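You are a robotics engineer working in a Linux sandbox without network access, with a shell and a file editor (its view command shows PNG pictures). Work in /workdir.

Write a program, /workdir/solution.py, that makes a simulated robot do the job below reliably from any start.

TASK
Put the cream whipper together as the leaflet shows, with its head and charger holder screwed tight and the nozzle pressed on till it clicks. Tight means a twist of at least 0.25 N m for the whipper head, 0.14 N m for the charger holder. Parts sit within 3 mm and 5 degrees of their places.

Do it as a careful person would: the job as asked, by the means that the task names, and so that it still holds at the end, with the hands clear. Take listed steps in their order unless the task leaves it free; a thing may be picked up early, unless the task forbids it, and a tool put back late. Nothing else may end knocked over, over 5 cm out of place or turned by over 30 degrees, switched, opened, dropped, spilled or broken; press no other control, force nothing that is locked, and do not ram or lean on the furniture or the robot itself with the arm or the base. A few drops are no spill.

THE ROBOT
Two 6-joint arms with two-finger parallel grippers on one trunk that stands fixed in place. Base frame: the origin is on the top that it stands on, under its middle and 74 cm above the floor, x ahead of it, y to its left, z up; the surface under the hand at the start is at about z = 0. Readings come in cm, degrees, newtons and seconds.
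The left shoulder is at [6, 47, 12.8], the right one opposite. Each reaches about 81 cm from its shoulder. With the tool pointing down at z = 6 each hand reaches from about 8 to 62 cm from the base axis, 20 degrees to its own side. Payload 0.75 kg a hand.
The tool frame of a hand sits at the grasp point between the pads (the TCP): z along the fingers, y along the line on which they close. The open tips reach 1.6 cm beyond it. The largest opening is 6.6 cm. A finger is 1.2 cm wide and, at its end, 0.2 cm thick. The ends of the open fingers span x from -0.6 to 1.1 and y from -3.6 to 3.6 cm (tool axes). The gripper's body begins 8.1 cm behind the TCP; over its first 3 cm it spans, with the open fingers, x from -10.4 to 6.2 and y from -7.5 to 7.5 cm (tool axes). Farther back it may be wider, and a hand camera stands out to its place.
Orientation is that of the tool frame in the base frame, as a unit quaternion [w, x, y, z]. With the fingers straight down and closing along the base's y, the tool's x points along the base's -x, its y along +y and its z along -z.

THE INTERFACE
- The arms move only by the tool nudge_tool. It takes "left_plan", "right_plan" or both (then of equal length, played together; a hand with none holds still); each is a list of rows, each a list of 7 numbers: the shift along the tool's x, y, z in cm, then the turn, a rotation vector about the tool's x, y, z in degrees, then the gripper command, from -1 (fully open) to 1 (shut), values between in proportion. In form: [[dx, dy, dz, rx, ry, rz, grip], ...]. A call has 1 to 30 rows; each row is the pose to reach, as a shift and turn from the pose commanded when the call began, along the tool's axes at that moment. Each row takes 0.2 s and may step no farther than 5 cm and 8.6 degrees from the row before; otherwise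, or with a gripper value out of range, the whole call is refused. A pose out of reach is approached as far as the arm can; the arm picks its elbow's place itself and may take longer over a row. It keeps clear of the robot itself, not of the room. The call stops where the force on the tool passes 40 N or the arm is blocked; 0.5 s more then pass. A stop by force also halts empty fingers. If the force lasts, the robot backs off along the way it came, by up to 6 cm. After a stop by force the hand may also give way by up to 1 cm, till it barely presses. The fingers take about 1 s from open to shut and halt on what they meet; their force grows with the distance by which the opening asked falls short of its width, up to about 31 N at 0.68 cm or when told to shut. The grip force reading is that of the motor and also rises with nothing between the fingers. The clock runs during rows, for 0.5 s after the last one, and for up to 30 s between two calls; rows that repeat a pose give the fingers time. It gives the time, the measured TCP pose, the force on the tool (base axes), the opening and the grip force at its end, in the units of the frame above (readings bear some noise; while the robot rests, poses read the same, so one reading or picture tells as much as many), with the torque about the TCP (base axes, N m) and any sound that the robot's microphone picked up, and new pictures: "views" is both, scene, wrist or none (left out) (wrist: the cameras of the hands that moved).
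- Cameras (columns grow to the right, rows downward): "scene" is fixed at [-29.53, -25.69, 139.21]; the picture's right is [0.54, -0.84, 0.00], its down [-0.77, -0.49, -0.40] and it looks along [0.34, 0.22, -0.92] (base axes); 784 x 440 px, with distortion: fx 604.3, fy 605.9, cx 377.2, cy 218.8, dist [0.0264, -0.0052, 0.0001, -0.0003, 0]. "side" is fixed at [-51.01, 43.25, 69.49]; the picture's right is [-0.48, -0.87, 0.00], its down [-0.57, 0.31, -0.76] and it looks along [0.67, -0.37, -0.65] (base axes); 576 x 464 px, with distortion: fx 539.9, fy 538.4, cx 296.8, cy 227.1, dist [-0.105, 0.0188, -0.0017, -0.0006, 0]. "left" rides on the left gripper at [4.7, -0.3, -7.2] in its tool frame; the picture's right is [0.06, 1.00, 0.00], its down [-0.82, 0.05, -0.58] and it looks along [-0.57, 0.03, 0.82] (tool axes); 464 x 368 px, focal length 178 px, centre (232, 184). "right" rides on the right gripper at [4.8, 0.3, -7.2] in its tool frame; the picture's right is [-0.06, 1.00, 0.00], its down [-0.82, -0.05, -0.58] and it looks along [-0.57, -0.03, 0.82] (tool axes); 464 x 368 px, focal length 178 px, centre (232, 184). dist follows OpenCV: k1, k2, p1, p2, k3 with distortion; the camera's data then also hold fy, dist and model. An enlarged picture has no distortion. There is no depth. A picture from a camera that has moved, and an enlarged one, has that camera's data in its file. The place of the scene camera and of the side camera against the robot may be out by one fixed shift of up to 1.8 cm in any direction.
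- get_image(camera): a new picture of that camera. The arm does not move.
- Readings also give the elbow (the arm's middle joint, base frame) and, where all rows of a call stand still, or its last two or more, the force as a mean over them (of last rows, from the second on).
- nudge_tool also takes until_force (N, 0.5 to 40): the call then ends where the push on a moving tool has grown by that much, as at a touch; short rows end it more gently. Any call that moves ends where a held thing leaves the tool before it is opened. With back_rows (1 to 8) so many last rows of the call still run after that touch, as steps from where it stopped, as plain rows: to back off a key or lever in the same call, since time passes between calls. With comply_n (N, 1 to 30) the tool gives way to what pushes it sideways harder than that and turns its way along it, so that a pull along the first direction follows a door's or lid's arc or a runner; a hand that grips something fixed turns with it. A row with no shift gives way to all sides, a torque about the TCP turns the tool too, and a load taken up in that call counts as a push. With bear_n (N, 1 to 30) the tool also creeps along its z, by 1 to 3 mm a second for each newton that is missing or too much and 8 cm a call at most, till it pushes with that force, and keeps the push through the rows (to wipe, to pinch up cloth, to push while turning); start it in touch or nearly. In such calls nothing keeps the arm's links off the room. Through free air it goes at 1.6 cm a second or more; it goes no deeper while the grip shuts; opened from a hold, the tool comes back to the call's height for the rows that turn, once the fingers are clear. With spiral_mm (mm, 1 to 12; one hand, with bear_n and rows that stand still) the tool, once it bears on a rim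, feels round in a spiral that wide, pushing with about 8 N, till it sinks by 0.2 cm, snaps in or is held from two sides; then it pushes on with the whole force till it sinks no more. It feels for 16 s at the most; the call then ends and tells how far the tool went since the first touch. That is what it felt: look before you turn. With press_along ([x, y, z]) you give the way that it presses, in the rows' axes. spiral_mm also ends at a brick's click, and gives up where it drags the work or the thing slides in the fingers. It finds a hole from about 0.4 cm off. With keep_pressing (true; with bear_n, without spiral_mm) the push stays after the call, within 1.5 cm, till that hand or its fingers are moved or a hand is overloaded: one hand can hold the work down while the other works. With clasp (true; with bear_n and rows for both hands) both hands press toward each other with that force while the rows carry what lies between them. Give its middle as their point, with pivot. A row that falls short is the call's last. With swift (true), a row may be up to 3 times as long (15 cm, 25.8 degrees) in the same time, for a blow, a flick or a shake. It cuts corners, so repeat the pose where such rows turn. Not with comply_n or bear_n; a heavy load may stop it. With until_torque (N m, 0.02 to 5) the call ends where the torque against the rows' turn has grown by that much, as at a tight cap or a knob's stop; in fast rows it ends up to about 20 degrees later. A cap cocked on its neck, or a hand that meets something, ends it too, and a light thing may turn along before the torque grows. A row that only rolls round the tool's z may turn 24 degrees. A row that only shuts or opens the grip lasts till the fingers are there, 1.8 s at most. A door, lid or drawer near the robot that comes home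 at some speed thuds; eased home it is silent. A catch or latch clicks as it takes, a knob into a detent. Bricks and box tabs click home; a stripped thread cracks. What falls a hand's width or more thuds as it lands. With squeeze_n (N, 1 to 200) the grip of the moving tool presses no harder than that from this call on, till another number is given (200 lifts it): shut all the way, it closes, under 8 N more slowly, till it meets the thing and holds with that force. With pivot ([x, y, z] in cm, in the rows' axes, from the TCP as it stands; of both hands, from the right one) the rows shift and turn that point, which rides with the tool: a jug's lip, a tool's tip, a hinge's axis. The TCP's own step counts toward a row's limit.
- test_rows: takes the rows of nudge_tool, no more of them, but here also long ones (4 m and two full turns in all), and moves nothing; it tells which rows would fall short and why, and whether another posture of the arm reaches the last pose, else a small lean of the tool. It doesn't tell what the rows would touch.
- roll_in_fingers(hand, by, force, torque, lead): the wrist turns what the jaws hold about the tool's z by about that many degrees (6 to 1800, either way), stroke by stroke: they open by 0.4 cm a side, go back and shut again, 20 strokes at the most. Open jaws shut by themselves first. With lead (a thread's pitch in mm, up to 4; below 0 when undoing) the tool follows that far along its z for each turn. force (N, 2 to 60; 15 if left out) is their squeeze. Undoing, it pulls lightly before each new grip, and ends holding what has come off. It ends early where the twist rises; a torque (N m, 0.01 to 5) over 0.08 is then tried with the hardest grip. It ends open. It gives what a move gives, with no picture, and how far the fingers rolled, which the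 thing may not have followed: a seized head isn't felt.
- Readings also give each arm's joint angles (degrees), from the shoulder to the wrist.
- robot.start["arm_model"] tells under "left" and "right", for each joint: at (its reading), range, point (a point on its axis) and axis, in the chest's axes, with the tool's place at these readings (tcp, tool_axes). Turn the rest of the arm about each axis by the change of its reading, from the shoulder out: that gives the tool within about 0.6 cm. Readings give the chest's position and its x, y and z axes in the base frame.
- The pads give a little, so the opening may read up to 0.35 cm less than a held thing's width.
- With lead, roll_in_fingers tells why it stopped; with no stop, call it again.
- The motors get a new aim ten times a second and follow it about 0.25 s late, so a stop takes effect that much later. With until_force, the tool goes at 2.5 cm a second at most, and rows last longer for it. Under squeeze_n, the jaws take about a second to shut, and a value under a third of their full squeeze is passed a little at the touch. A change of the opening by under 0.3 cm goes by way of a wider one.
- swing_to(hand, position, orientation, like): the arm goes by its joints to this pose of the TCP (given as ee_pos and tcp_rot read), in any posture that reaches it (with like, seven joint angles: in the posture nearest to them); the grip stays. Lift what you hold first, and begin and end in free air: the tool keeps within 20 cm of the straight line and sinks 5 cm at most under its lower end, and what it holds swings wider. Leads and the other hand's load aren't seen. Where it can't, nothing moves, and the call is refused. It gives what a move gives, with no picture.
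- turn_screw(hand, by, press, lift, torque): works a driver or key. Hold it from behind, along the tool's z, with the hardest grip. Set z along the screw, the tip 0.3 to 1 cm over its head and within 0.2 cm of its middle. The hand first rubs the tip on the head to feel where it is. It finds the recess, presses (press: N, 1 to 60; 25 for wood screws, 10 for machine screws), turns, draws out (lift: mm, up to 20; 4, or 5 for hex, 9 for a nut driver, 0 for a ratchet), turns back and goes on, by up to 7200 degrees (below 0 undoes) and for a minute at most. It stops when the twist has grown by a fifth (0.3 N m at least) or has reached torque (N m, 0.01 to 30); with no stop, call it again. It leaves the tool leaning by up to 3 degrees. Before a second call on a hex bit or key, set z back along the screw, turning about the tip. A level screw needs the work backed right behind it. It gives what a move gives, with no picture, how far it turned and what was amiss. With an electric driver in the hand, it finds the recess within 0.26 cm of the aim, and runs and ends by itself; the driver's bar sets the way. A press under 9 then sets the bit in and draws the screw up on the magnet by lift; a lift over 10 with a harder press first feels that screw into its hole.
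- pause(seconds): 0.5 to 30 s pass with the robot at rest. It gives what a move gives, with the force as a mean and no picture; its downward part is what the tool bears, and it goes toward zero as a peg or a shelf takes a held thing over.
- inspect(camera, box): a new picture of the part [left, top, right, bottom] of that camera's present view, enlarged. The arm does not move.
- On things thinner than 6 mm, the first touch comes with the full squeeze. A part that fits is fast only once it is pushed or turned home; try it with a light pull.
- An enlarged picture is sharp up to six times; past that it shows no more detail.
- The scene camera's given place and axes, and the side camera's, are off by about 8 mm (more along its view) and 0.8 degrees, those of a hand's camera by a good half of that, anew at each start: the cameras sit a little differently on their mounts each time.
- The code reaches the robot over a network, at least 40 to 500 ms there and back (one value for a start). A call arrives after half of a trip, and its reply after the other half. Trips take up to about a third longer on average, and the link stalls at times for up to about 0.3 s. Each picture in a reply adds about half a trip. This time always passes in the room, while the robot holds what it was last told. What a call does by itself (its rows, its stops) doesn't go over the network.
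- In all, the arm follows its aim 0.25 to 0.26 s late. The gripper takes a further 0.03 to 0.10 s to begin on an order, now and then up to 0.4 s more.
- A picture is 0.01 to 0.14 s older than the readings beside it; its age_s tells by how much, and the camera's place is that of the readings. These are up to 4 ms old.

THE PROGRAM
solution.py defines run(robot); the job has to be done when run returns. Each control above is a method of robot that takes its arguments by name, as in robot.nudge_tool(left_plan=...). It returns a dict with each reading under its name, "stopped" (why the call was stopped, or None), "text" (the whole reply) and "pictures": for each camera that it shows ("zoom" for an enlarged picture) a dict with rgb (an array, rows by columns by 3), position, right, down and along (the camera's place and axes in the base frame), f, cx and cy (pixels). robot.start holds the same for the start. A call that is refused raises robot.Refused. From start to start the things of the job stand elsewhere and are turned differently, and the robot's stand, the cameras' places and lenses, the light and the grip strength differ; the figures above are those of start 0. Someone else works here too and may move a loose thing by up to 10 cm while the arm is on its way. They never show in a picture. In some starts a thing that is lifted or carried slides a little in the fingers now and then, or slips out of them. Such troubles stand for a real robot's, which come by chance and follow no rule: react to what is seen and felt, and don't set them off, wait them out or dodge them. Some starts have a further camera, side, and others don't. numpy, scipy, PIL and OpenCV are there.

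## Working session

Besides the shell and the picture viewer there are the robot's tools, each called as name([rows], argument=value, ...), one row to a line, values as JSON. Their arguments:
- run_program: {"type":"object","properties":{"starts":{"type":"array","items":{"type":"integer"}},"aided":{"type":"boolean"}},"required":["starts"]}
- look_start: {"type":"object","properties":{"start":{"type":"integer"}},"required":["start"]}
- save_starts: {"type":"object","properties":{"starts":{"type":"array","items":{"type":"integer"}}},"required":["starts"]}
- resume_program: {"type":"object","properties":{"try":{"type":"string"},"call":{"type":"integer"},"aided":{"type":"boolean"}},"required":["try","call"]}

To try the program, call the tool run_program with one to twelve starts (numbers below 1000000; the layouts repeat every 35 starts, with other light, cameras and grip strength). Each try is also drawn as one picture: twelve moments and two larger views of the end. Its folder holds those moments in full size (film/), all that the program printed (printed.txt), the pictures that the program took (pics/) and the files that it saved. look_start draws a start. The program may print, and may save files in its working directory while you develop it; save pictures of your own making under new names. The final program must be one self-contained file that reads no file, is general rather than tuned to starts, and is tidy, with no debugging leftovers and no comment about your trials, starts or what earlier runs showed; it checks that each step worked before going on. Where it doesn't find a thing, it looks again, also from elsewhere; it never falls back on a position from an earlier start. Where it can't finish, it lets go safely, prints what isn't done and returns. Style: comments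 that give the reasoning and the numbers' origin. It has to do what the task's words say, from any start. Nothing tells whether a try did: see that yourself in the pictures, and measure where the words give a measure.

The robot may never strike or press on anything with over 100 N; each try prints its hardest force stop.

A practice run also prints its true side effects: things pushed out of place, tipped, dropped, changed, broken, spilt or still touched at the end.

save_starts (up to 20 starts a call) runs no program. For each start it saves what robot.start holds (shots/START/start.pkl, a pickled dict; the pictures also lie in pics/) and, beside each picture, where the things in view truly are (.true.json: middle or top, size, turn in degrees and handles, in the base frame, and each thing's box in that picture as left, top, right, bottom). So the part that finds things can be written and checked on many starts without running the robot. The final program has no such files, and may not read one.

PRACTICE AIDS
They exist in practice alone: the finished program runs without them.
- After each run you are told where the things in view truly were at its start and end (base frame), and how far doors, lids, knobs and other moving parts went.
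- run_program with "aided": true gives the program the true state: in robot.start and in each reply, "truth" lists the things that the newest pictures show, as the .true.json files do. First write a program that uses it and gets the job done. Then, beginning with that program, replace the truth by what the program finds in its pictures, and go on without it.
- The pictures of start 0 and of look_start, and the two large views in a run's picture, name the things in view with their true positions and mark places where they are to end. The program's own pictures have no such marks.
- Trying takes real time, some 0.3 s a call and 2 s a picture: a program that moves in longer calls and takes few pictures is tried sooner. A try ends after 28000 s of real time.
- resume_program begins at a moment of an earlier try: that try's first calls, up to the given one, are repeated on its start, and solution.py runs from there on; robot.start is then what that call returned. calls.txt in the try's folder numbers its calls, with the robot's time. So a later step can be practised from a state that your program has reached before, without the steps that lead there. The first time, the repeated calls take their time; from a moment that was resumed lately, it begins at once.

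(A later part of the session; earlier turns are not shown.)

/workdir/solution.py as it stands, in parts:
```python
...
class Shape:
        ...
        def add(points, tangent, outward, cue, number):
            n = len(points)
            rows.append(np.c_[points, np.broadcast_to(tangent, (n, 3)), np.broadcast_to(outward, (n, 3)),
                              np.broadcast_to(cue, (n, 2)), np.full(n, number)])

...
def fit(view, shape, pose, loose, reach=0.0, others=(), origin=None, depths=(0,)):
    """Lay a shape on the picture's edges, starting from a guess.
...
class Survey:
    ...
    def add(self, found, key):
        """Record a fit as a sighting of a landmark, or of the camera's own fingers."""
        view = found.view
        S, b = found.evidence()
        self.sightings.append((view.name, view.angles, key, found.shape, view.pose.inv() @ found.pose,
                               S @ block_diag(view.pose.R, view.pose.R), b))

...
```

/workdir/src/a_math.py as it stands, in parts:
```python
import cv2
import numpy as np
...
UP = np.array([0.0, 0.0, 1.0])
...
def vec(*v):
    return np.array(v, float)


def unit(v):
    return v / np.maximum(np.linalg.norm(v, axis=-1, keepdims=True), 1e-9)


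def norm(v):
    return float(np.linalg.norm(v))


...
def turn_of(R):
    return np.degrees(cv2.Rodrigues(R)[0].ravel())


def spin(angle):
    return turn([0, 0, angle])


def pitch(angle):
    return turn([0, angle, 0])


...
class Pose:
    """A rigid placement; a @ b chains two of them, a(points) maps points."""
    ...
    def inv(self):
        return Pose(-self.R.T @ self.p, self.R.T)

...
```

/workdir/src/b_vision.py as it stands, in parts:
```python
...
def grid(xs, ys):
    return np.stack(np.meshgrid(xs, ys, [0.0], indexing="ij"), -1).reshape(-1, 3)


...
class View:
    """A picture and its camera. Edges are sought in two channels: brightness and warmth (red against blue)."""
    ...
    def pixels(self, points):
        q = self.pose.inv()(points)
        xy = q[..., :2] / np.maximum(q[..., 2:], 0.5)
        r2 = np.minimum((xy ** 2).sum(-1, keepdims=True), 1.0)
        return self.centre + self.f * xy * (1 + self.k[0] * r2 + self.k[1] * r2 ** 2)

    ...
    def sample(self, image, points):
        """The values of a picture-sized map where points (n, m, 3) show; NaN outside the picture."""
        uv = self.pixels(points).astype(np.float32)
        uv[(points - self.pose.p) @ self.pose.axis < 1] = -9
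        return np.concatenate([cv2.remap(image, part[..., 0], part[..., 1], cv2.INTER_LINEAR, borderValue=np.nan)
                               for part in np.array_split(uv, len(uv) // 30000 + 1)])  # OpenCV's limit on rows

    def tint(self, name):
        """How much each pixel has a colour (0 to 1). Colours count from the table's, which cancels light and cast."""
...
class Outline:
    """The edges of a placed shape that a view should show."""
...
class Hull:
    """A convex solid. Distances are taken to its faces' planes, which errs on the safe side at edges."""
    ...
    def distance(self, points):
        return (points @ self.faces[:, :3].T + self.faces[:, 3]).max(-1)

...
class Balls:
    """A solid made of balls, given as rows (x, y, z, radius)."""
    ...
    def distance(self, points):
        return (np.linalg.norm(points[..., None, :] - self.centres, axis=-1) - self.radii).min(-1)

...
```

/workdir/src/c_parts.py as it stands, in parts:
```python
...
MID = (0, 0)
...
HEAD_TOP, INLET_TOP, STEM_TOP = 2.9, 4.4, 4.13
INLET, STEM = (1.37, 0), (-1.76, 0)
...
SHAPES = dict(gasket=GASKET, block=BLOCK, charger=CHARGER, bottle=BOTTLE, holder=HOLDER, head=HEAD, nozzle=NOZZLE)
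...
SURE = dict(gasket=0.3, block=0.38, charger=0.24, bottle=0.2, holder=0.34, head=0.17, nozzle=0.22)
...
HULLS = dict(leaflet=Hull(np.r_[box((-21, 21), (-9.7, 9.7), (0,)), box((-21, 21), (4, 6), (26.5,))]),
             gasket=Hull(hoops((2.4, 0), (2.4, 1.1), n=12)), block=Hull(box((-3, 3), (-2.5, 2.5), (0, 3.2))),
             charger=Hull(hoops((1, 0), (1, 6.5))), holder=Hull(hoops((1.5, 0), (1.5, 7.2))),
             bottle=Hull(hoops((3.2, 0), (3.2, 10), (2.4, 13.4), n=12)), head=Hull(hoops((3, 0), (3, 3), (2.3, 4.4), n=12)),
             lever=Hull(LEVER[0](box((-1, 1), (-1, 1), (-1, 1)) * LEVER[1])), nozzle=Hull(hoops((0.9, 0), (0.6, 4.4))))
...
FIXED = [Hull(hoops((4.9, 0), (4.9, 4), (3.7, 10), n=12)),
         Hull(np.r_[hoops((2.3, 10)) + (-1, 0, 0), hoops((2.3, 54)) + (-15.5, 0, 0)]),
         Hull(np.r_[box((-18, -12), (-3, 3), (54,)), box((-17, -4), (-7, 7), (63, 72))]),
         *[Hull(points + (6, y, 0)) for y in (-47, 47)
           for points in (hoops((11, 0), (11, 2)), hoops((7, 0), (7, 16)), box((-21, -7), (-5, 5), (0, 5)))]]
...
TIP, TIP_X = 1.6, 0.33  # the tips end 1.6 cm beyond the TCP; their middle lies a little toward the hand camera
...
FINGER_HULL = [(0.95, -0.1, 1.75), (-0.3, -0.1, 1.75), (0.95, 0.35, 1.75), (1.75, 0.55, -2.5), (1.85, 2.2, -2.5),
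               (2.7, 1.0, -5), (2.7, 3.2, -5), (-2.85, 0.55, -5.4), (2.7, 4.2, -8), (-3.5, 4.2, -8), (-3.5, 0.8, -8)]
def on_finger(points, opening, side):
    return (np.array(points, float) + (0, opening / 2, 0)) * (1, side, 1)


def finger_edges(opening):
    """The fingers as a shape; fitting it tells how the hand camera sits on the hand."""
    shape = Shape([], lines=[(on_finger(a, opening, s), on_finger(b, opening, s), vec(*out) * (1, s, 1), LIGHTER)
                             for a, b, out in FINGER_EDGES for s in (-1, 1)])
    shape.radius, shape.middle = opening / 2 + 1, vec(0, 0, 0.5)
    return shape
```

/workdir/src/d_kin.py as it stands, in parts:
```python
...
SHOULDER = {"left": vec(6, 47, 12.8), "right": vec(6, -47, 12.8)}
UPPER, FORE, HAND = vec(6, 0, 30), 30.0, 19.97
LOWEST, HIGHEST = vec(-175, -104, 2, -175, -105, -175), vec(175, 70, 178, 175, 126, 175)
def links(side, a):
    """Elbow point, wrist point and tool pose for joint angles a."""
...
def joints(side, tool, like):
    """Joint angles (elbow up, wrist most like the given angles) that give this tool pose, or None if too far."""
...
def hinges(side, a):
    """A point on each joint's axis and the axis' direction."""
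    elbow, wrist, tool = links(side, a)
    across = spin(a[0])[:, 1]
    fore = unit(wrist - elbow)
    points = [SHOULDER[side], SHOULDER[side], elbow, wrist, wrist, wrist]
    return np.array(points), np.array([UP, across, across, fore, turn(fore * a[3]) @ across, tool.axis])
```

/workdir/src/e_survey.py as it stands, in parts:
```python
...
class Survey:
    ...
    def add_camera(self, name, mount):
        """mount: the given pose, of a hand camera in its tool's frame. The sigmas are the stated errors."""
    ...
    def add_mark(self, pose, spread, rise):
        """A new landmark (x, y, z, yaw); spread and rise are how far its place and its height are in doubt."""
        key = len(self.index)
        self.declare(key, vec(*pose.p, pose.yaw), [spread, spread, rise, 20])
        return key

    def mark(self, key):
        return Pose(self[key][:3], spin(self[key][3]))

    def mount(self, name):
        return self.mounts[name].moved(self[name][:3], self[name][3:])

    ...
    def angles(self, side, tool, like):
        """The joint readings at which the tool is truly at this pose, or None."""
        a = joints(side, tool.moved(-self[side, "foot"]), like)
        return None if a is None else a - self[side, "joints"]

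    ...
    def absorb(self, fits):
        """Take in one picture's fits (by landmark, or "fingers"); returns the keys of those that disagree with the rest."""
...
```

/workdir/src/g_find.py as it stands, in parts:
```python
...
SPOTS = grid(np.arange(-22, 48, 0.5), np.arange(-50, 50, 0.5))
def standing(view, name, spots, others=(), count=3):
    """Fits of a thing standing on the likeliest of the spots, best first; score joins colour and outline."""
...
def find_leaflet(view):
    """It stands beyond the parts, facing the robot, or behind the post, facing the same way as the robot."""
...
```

View /workdir/v/m.png

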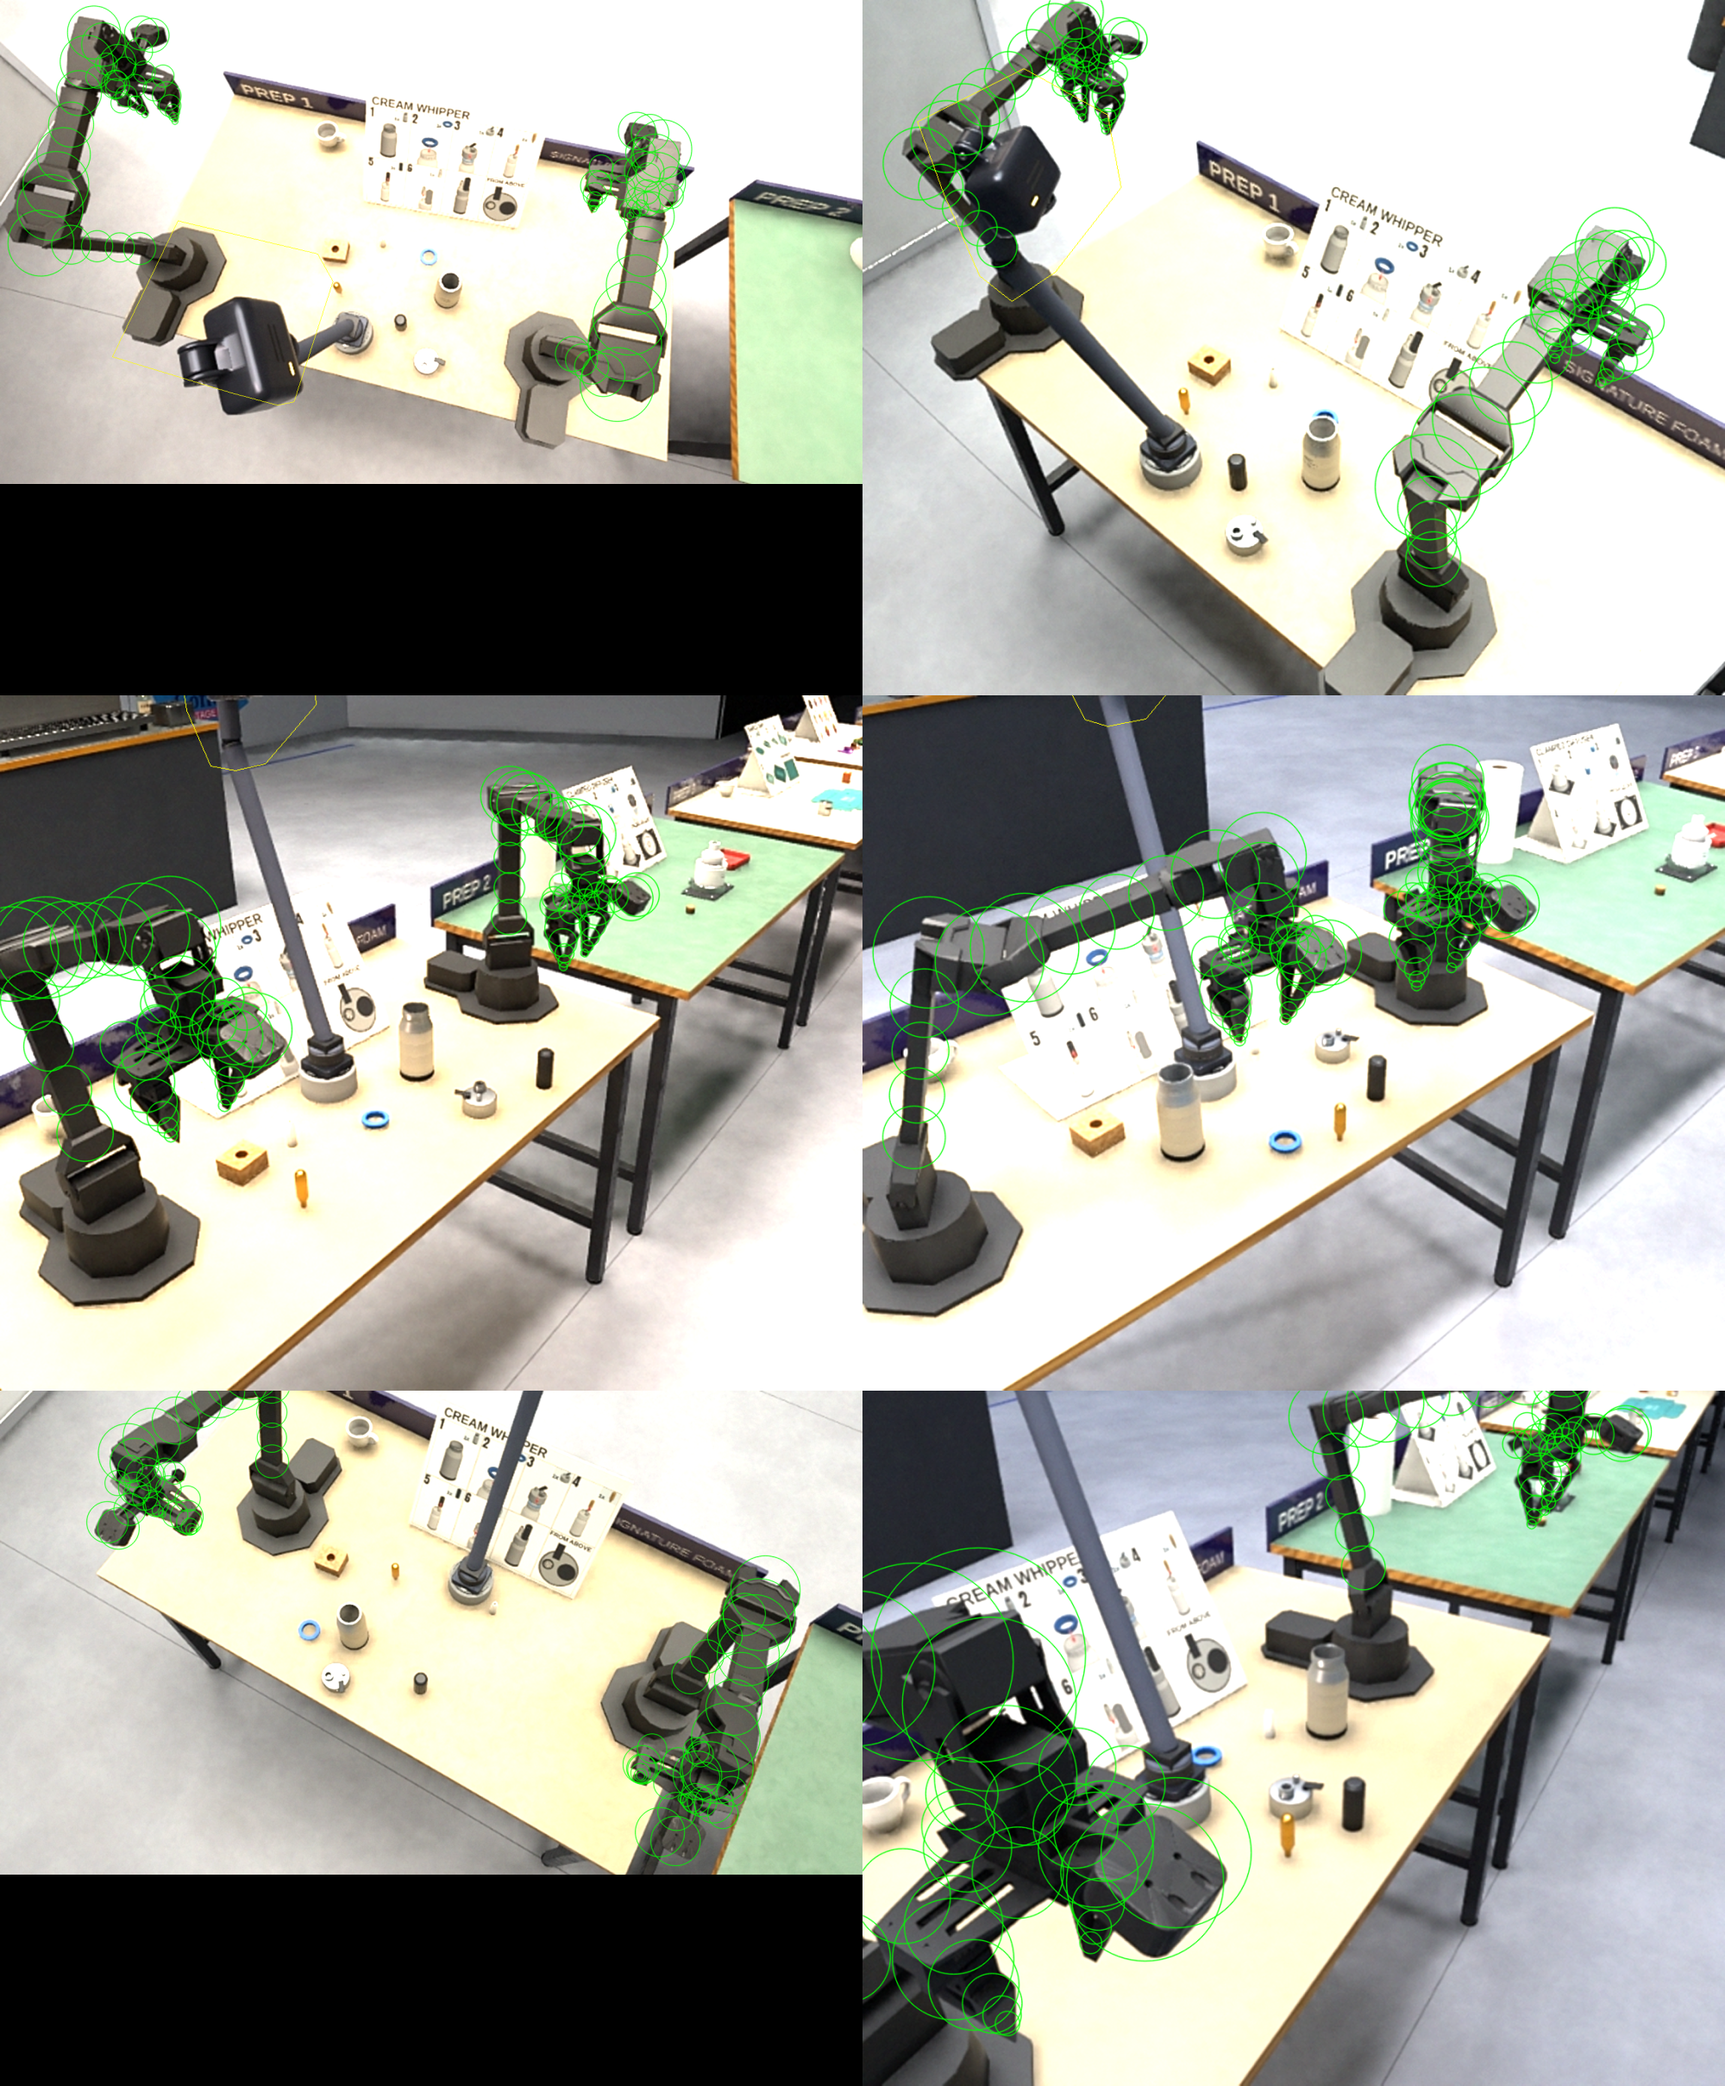

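```bash
cd /workdir
sed -i 's/box((-17, -4), (-7, 7), (63, 72))/box((-16, -7), (-5, 5), (62, 69))/' src/c_parts.py
cat > src/f_arm.py <<'E'


# ---------------------------------------------------------------- moving an arm

OPEN = 6.6
# Friction holds a joint until its aim leads by this much (degrees); measured by creeping each joint to and fro.
PLAY = vec(0.17, 0.55, 0.35, 0.15, 0.17, 0.15)
STIFFNESS = vec(0.75, 3.0, 4.0, 0.17, 0.65, 0.18)  # N m per degree, from force readings against the joints' lag
SWEEP = vec(1.2, 1.0, 0.85, 0.4, 0.4, 0.25)  # the most that any bit of the arm moves, in cm per degree of each joint
PARK = vec(0, -19, 91, 0, 109, 0)  # drawn in, pointing ahead, hand down and above everything on the table

# The arm as balls (x, y, z, radius), laid over pictures of it: a finger, the hand's rails, camera, motor and wrist.
FINGER_BALLS = np.array([(0.33, 0.15, 1.2, 0.65), (0.1, 0.45, 0, 1.0), (-0.1, 0.9, -1.6, 1.5), (0, 1.5, -3.6, 2.2),
                         (-0.2, 2.2, -6.3, 2.8)])
HAND_BALLS = np.array([*[(x, y, -9.9, 2.1) for x in (-1.9, 1.5) for y in (-5.9, -2, 2, 5.9)],
                       (4.9, 0, -8.4, 1.9), (3.8, 0, -11, 1.8), (-5.2, 0, -11.3, 2.6), (-9, -1.1, -12, 3.3),
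                       (-9, 1.1, -12, 3.3), (0, 0, -13.5, 3.3), (0, 0, -17.5, 3.8)])
FOREARM_BALLS = np.array([(0, 5), (0.17, 5), (0.35, 3.8), (0.53, 3.8), (0.7, 4.5), (0.87, 5.5), (1, 5.5)])  # share, radius
UPPER_BALLS = np.array([(0.2, 3.5), (0.4, 3), (0.6, 3), (0.8, 3.5), (1, 5.5)])


class Mishap(Exception):
    """Something did not go as it should; the job takes stock and tries again."""


def line(start, end, step=3.0, degrees=7.0):
    """Poses along the straight way, without the start."""
    shift, rotation = end.p - start.p, turn_of(end.R @ start.R.T)
    n = int(max(1, np.ceil(norm(shift) / step), np.ceil(norm(rotation) / degrees)))
    return [start.moved(shift * i / n, rotation * i / n) for i in range(1, n + 1)]


def backed(tool, distance):
    return tool @ Pose((0, 0, -distance))


class Arm:
    """Takes true tool poses and commands ahead of them by each joint's play and sag, which it learns as it goes."""

    def __init__(self, robot, side, survey):
        self.robot, self.side, self.survey = robot, side, survey
        self.read(robot.start)
        self.aim = self.angles.copy()  # the joint angles last commanded; rows are given from their pose
        self.sag = np.zeros(6)
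        self.grip = 1 - 2 * min(self.width, OPEN) / OPEN
        self.load = self.hold = None  # the name of what it carries, and that thing's pose in the tool frame

    def read(self, reply):
        self.reply = reply
        mirror = -1 if self.side == "left" else 1
        self.angles = np.delete(reply[self.side + "_joint angles"], 2) * (mirror, 1, 1, mirror, 1, mirror)
        w, x, y, z = reply[self.side + "_tcp_rot"]
        self.refine(Pose(reply[self.side + "_ee_pos"], Rotation.from_quat([x, y, z, w]).as_matrix()))
        self.width, self.twist = reply[self.side + "_gripper_width"], reply[self.side + "_wrist_torque"][2]

    def refine(self, reading):
        """The tool's pose is read more finely than the joints."""
        self.reading, exact = reading, joints(self.side, reading, self.angles)
        if exact is not None and np.abs(exact - self.angles).max() < 2:
            self.angles = exact

    @property
    def tool(self):
        return self.survey.tool(self.side, self.angles)

    def balls(self, angles, opening):
        """Rows (x, y, z, radius): the fingers' ten come first, the upper arm's five last."""
        a, foot = angles + self.survey[self.side, "joints"], self.survey[self.side, "foot"]
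        elbow, wrist, tool = links(self.side, a)
        fingers = [on_finger(FINGER_BALLS[:, :3], opening, side) for side in (-1, 1)]
        upper = (spin(a[0]) @ pitch(a[1]))[:, 2] * UPPER[2]
        centres = np.r_[tool(np.concatenate([*fingers, HAND_BALLS[:, :3]])), wrist + FOREARM_BALLS[:, :1] * (elbow - wrist),
                        SHOULDER[self.side] + UPPER_BALLS[:, :1] * upper]
        radii = [rows[:, -1] for rows in (FINGER_BALLS, FINGER_BALLS, HAND_BALLS, FOREARM_BALLS, UPPER_BALLS)]
        return np.c_[centres + foot, np.concatenate(radii)]

    def solve(self, poses, like=None):
        """Joint readings for a run of tool poses, or None where one is out of reach."""
        path, a = [], self.angles if like is None else like
        for pose in poses:
            a = self.survey.angles(self.side, pose, a)
            if a is None or (a < LOWEST).any() or (a > HIGHEST).any():
                return None
            path.append(a)
        return path

    def send(self, aims, **options):
        """Command these joint angles, in as many rows and calls as their limits need. False: a stop asked for came."""
        last = self.aim
        steps = []
        for aim in aims:
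            move = links(self.side, last)[2].inv() @ links(self.side, aim)[2]
            n = int(max(1, np.ceil(norm(move.p) / 4.6), np.ceil(norm(turn_of(move.R)) / 8.2)))
            steps += [last + (aim - last) * i / n for i in range(1, n + 1)]
            last = aim
        while steps:
            start = links(self.side, self.aim)[2].inv()
            moves = [start @ links(self.side, aim)[2] for aim in steps[:30]]
            count = next((i for i, move in enumerate(moves) if norm(turn_of(move.R)) > 170), len(moves))
            rows = [[*move.p.tolist(), *turn_of(move.R).tolist(), float(self.grip)] for move in moves[:count]]
            self.aim, steps = steps[count - 1], steps[count:]
            self.read(self.robot.nudge_tool(**{self.side + "_plan": rows}, **options))
            why = self.reply["stopped"]
            if why:  # the robot now aims at about where it is
                self.aim, self.sag = self.angles.copy(), np.zeros(6)
                if "amount asked" not in why:
                    raise Mishap(f"the {self.side} arm stopped ({why})")
                return False
        return True

    def follow(self, path, push=None, rest=0, touching=False, **options):
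        """Go through these joint readings; push is a force (N, base axes) to exert on whatever is there."""
        if path is None:
            raise Mishap(f"a pose is out of the {self.side} arm's reach")
        before = last = self.angles
        lead, aims = np.zeros(6), []
        for a in path:
            moving = np.abs(a - last) > 0.07
            lead, last = np.where(moving, PLAY * np.sign(a - last), lead), np.where(moving, a, last)
            aims.append(a + lead + self.sag + self.yielding(a, push))
        done = self.send(aims + aims[-1:] * rest, **options)
        if done and push is None and not touching:
            lag = self.aim - self.angles
            told = np.where(lead != 0, lag - lead, np.clip(self.sag, lag - PLAY, lag + PLAY))
            # Each landing scatters by 0.1 degrees, so after a short move only a part of the miss is sag.
            self.sag += np.clip(0.45 + norm(self.angles - before) / 40, 0, 1) * np.clip(told - self.sag, -1.5, 1.5)
        return done

    def yielding(self, a, force):
        """By how much the joints give under a force at the tool."""
        if force is None:
            return np.zeros(6)
        points, axes = hinges(self.side, a)
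        return np.cross(axes, links(self.side, a)[2].p - points) @ force / 100 / STIFFNESS

    def go(self, pose, step=2.0, within=None, **options):
        """Straight to a pose, step cm a row; with within (cm), correct until the readings say that it is that near."""
        self.follow(self.solve(line(self.tool, pose, step)), **options)
        for _ in range(6 if within else 0):
            if self.miss(pose) < within:
                break
            self.follow(self.solve([pose]))

    def miss(self, pose):
        off = pose.inv() @ self.tool
        return max(norm(off.p), 0.15 * norm(turn_of(off.R)))

    def swing(self, stops):
        """By the joints from stop to stop, easing in and out so that no corner is cut and a load isn't jolted."""
        path, last = [], self.angles
        for stop in stops:
            n = int(max(norm((stop - last) * SWEEP) / (2.2 if self.load else 3), np.abs(stop - last).max() / 6)) + 2
            path += [last + (stop - last) * (1 - np.cos(np.pi * i / n)) / 2 for i in range(1, n + 1)]
            last = stop
        self.follow(path, rest=1)

    def open(self, width=OPEN):
        self.grip, self.load = 1 - 2 * min(width, OPEN) / OPEN, None
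        self.send([self.aim])

    def shut(self):
        self.grip = 1
        self.send([self.aim] * 2)


class Room:
    """The solids that one arm has to keep clear of, and ways between them."""

    def __init__(self, arm, solids):
        self.arm, self.solids = arm, [(solid, pose.inv()) for solid, pose in solids]

    def body(self, angles, opening, loaded):
        balls = self.arm.balls(angles, opening)[:-5]
        if loaded:
            shape, place = SHAPES[self.arm.load], self.arm.survey.tool(self.arm.side, angles) @ self.arm.hold
            end = min(shape.radius, shape.height) / 2
            balls = np.r_[balls, [(*place(z * UP), 1.15 * shape.radius) for z in np.linspace(end, shape.height - end, 4)]]
        return balls

    def gap(self, path, opening, loaded=False, floor=None):
        """The least distance (cm) to any solid along a path; -1 if it is None or dips under the floor.

        Without a floor, the fingers may go down to the table and the rest of the arm to 0.7 cm above it.
        """
        if path is None:
            return -1.0
        balls = np.array([self.body(a, opening, loaded) for a in path])
        bottoms = balls[..., 2] - balls[..., 3]
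        if bottoms[:, 10:].min() < 0.7 if floor is None else bottoms.min() < floor:
            return -1.0
        return min((solid.distance(into(balls[..., :3])) - balls[..., 3]).min() for solid, into in self.solids)

    def route(self, goal):
        """Joint stops from where the arm is to the goal: the shortest way by a few higher and drawn-in postures."""
        arm, loaded = self.arm, self.arm.load is not None
        nodes = [arm.angles, goal]
        for a in nodes[:2]:
            tool = arm.survey.tool(arm.side, a)
            for pose in (tool.moved(7 * UP), tool.moved(15 * UP), backed(tool, 10)):
                nodes += arm.solve([pose], a) or []
            nodes += [PARK + (a[0], 0, 0, 0, 0, roll) for roll in (a[5], 0)]
        nodes += [PARK + (a[0], 0, 0, 0, 0, b[5]) for a, b in ((arm.angles, goal), (goal, arm.angles))]
        # 2 cm covers sag and trailing; 15 cm is above anything that someone may have put in the way.
        need = min(2.2, *[self.gap([a], arm.width, loaded, -9) for a in nodes[:2]]) - 0.2
        floor = min(15, *[(b[:, 2] - b[:, 3]).min() for b in (self.body(a, arm.width, loaded) for a in nodes[:2])]) - 1
        queue, reached = [(0.0, [0])], set()
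        while queue:
            length, way = heapq.heappop(queue)
            if way[-1] in reached:
                continue
            if len(way) > 1:
                a, b = nodes[way[-2]], nodes[way[-1]]
                if self.gap(np.linspace(a, b, int(norm((b - a) * SWEEP) / 2) + 3), arm.width, loaded, floor) < need:
                    continue
            if way[-1] == 1:
                return [nodes[i] for i in way[1:]]
            reached.add(way[-1])
            for i in set(range(len(nodes))) - reached:
                heapq.heappush(queue, (length + 5 + norm((nodes[i] - nodes[way[-1]]) * SWEEP), way + [i]))
        raise Mishap(f"the {arm.side} arm has no free way")
E
sed -i 's/^import cv2$/import heapq\n\nimport cv2/' src/a_math.py
cat > src/h_eyes.py <<'E'


# ---------------------------------------------------------------- keeping track of the things

class Eyes:
    """Where everything is. Each picture checks the things in it, and looks for those that have gone missing."""

    def __init__(self, robot, survey, arms):
        self.robot, self.survey, self.arms = robot, survey, arms
        self.marks = {}  # the things whose place is known, with their landmarks
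        self.built = ["bottle"]  # the parts that are on the whipper
        self.leaflet = self.table = None
        pictures = robot.start["pictures"]
        self.fixed = [name for name in ("scene", "side") if name in pictures]
        for name in self.fixed:
            survey.add_camera(name, View(pictures[name]).given)
        for side, arm in arms.items():
            survey.add_camera(side, arm.reading.inv() @ View(pictures[side]).given)
        for side in arms:
            self.sight_fingers(self.view(side, pictures[side]))
        self.overview(self.view("scene", pictures["scene"]))

    def pose(self, name):
        if name not in self.marks:
            raise Mishap(f"the {name} is not where it was")
        return self.survey.mark(self.marks[name])

    def expect(self, name, pose, spread=20.0, rise=0.003):
        """From now on the thing is taken to be at this pose, give or take spread sideways and rise in height."""
        self.marks[name] = self.survey.add_mark(pose, spread, rise)

    @property
    def top(self):
        """The whipper's uppermost large part, by which it is found."""
        return [name for name in self.built if name in ("bottle", "gasket", "head")][-1]

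    def lost(self):
        held = [arm.load for arm in self.arms.values()]
        return [name for name in SHAPES if name not in self.marks and name not in held
                and (name not in self.built or name == self.top)]

    def solids(self, without=()):
        names = [name for name in self.marks if name not in without]
        solids = [(HULLS[name], self.pose(name)) for name in names] + [(hull, Pose()) for hull in FIXED]
        if "head" in self.marks and "lever" not in without:
            solids.append((HULLS["lever"], self.pose("head")))
        return solids + ([(HULLS["leaflet"], self.leaflet.pose)] if self.leaflet else [])

    def view(self, camera, picture):
        view = View(picture)
        view.name, view.angles = camera, None
        view.covers = [(hull, Pose()) for hull in FIXED] + ([(HULLS["leaflet"], self.leaflet.pose)] if self.leaflet else [])
        for side, arm in self.arms.items():
            if side == camera:
                arm.refine(view.given @ self.survey.mounts[side].inv())
                view.angles = arm.angles.copy()
                view.covers += [(hull, arm.tool) for hull in finger_hulls(arm.width)]
            else:
                view.covers.append((Balls(arm.balls(arm.angles, arm.width) * (1, 1, 1, 0.85)), Pose()))
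            if arm.load:
                view.covers.append((SHAPES[arm.load], arm.tool @ arm.hold))
        view.pose = self.survey.camera(camera, view.angles)
        return view

    def take(self, camera):
        return self.view(camera, self.robot.get_image(camera=camera)["pictures"][camera])

    def zoom(self, view, point):
        """An enlargement at about 14 pixels per cm around a point."""
        size = vec(view.w, view.h) * view.scale(point) / 14
        corner = np.clip(view.pixels(point) - size / 2, 0, vec(view.w, view.h) - size)
        reply = self.robot.inspect(camera=view.name, box=[int(v) for v in (*corner, *(corner + size))])
        return self.view(view.name, reply["pictures"]["zoom"])

    def sight_fingers(self, view):
        arm = self.arms[view.name]
        view.covers = []
        found = fit(view, finger_edges(arm.width), arm.tool, [0.6] * 3 + [0.4] * 3, 1.3 * view.scale(arm.tool.p),
                    depths=np.arange(-2.1, 2.2, 0.3))
        if found.merit > 0.3:
            self.survey.absorb({"fingers": found})

    def others(self, view, name):
        """The other things, as far as they could hide some of this one."""
        sight = unit(view.pose.p - self.pose(name).p) if name in self.marks else None
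        return [(SHAPES[other], self.pose(other)) for other in self.marks if other != name and
                (sight is None or norm(np.cross(self.pose(other).p - self.pose(name).p, sight)) < 17)]

    def search(self, view, name, spots=SPOTS):
        """Fits of a thing on any spot that no other thing takes up."""
        if name in self.built:
            spots = spots + self.level * UP
        for solid, pose in self.solids([name, "lever", *self.built] if name in self.built else [name]):
            spots = spots[solid.distance(pose.inv()(spots + 0.5 * UP)) > 0.6 * SHAPES[name].radius]
        return standing(view, name, spots, [] if name in self.built else self.others(view, name))

    def confirm(self, view, name):
        """A fit of the thing near its known place, False if it should show there but doesn't, None if it is hidden."""
        shape, pose, others = SHAPES[name], self.pose(name), self.others(view, name)
        outline = Outline(view, shape, pose, others)
        shown, doubt = len(outline) / outline.total, self.survey.doubt(view, pose(shape.middle), self.marks[name])
        if shown < 0.3:
            return None
        if doubt < 0.4:
            found = fit(view, shape, pose, [doubt + 0.1] * 3 + [0.5, 0.5, 4], 3 * doubt * view.scale(pose.p) + 2, others)
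            if found.merit > 0.28 and found.shown > 0.3:
                return found
        else:
            around = np.arange(-3 * doubt, 3 * doubt + 0.5, 0.5)
            fits = standing(view, name, pose.p + grid(around, around), others, 2)
            if fits and fits[0].score > SURE[name]:
                return fits[0]
        return False if shown > 0.7 else None

    def update(self, view):
        """Use a picture; returns the fits of the things seen in it."""
        answers = {name: self.confirm(view, name) for name in self.marks}
        seen = {name: found for name, found in answers.items() if found}
        odd = self.survey.absorb({self.marks[name]: found for name, found in seen.items()})
        view = self.again(view)
        for name in SHAPES:
            doubted = answers.get(name) is False or self.marks.get(name) in odd
            if not (name in self.lost() or doubted and (name not in self.built or name == self.top)):
                continue
            seen.pop(name, None)
            fits = self.search(view, name)
            if fits and fits[0].score > SURE[name]:
                seen[name] = fits[0]
                self.moved(name, fits[0])
            elif doubted and self.gone(view, name):
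                print(f"the {name} has gone from its place")
                for part in self.built if name in self.built else [name]:
                    self.marks.pop(part, None)
        return seen

    def again(self, view):
        """The same picture with the camera's pose as now estimated."""
        before, view.pose = view.pose, self.survey.camera(view.name, view.angles)
        if view.angles is not None:  # fingers and load ride with the camera
            change = view.pose @ before.inv()
            view.covers = [(solid, change @ pose if norm(pose.p - before.p) < 22 and pose.p[2] > 0.2 else pose)
                           for solid, pose in view.covers]
        return view

    def gone(self, view, name):
        """Whether there is nothing but table where the thing should show."""
        shape, pose = SHAPES[name], self.pose(name)
        sure = self.survey.doubt(view, pose(shape.middle), self.marks[name]) < 0.5
        return sure and np.nanmean(view.sample(view.tint("table"), pose(shape.colour[1])[None])) > 0.85

    @property
    def level(self):
        return dict(bottle=0.0, gasket=SEATS["gasket"].rest, head=self.head_level)[self.top]

    def moved(self, name, found):
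        pose = Pose((*found.pose.p[:2], self.level if name in self.built else 0), spin(found.pose.yaw))
        if name in self.marks and norm(pose.p - self.pose(name).p) > 1:
            print(f"the {name} has moved by {norm(pose.p - self.pose(name).p):.1f} cm")
        self.expect(name, pose, rise=0.05 if pose.p[2] else 0.003)
        self.survey.absorb({self.marks[name]: found})
        if name in self.built:
            for part in self.built:
                if part == "bottle" != name:
                    self.expect(part, Pose(self.pose(name).p * (1, 1, 0)), 0.15)
                elif part in ("charger", "holder", "nozzle"):
                    self.expect(part, self.seat(part), 0.1, 0.3)

    def seat(self, name):
        """Where a part's foot rests when it is put on the whipper."""
        seat = SEATS[name]
        return self.pose(seat.on) @ Pose((*seat.at, seat.rest))

    def overview(self, view):
        """Use a picture of a fixed camera, which also shows the leaflet and how far the table goes."""
        covers, view.covers = view.covers, [cover for cover in view.covers if cover[0] is not HULLS["leaflet"]]
        found = find_leaflet(view)
        if found and found.match > 0.6 and (not self.leaflet or found.score > 0.8 * self.leaflet.score):
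            self.leaflet, covers = found, view.covers + [(HULLS["leaflet"], found.pose)]
        view.covers = covers
        if view.name == "scene":
            self.table = find_table(view)
        self.update(view)

    def scan(self):
        """Look at the table with the fixed cameras, enlarging what might be a missing thing."""
        for camera in self.fixed:
            view = self.take(camera)
            self.overview(view)
            for name in self.lost():
                for found in self.search(view, name):
                    if name in self.lost() and found.match > 0.35:
                        self.update(self.zoom(view, found.pose(SHAPES[name].middle)))
            if self.leaflet and not self.lost():
                break

    def look(self, arm):
        """Use a picture of a hand's camera: first for what it holds, then for what stands around."""
        view = self.take(arm.side)
        if arm.load:
            self.in_hand(arm, view)
            view.covers = [(solid, arm.tool @ arm.hold if solid is SHAPES[arm.load] else pose) for solid, pose in view.covers]
        self.last = view
        return self.update(view)

    def in_hand(self, arm, view):
        """Measure how the load sits. It can slide between the flat pads and swivel there, but hardly leave their middle."""
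        shape, close = SHAPES[arm.load], copy.copy(view)
        close.pose, close.covers = self.survey.mount(arm.side), [(hull, Pose()) for hull in finger_hulls(arm.width)]
        pinch = arm.hold.inv()(vec(TIP_X, 0, TIP))
        scale = close.scale(arm.hold(shape.middle))
        found = fit(close, shape, arm.hold, [0.12, 0.05, 0.12, 1, 2, 2], 0.2 * scale, origin=pinch)
        if found.merit < 0.3:
            raise Mishap(f"the {arm.load} does not sit in the fingers as it should")
        arm.hold = found.pose
        return found
E
cat >> src/c_parts.py <<'E'


def finger_hulls(opening):
    return [Hull(on_finger(FINGER_HULL, opening, side)) for side in (-1, 1)]


# How a part is held: the fingertips' height above its foot, and the opening that then reads.
Grip = namedtuple("Grip", "height width")
GRIPS = dict(bottle=Grip(12.1, 4.6), gasket=Grip(0.45, 4.57), head=Grip(0.8, 5.73), charger=Grip(4.0, 1.59),
             holder=Grip(4.7, 2.74), nozzle=Grip(2.5, 1.31))
# Where it goes: on which part and where on that; the heights of its foot above that part's where it passes over
# everything, begins to enter and comes to rest; and how far aside it must be to let the hand camera see the seat.
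Seat = namedtuple("Seat", "on at over entry rest aside")
SEATS = dict(gasket=Seat("bottle", MID, 13.4, 13.4, 12.8, 4.2), head=Seat("gasket", MID, 1.1, 1.1, 0.0, 4.4),
             charger=Seat("head", INLET, 4.5, INLET_TOP, 3.0, 2.0), holder=Seat("head", INLET, 9.5, INLET_TOP, 3.8, 2.5),
             nozzle=Seat("head", STEM, 4.5, STEM_TOP, 3.6, 0.0))
E
sed -i 's/^import heapq$/import copy\nimport heapq\nfrom collections import namedtuple/' src/a_math.py
cat >> src/g_find.py <<'E'


def find_table(view):
    """The table as a solid: the convex hull of all that has its colour, apart from specks."""
    bare = view.sample(view.tint("table"), SPOTS[:, None]).reshape(len(np.unique(SPOTS[:, 0])), -1) > 0.5
    labels, _ = ndimage.label(ndimage.binary_opening(bare, np.ones((5, 5))))
    areas = np.bincount(labels.ravel())
    spots = SPOTS[((labels > 0) & (areas[labels] > 0.2 * areas[1:].max(initial=0))).ravel()]
    return Hull(np.r_[spots - 50 * UP, spots + 50 * UP]) if len(spots) > 2000 else None
E
```

```text
(no output)
```

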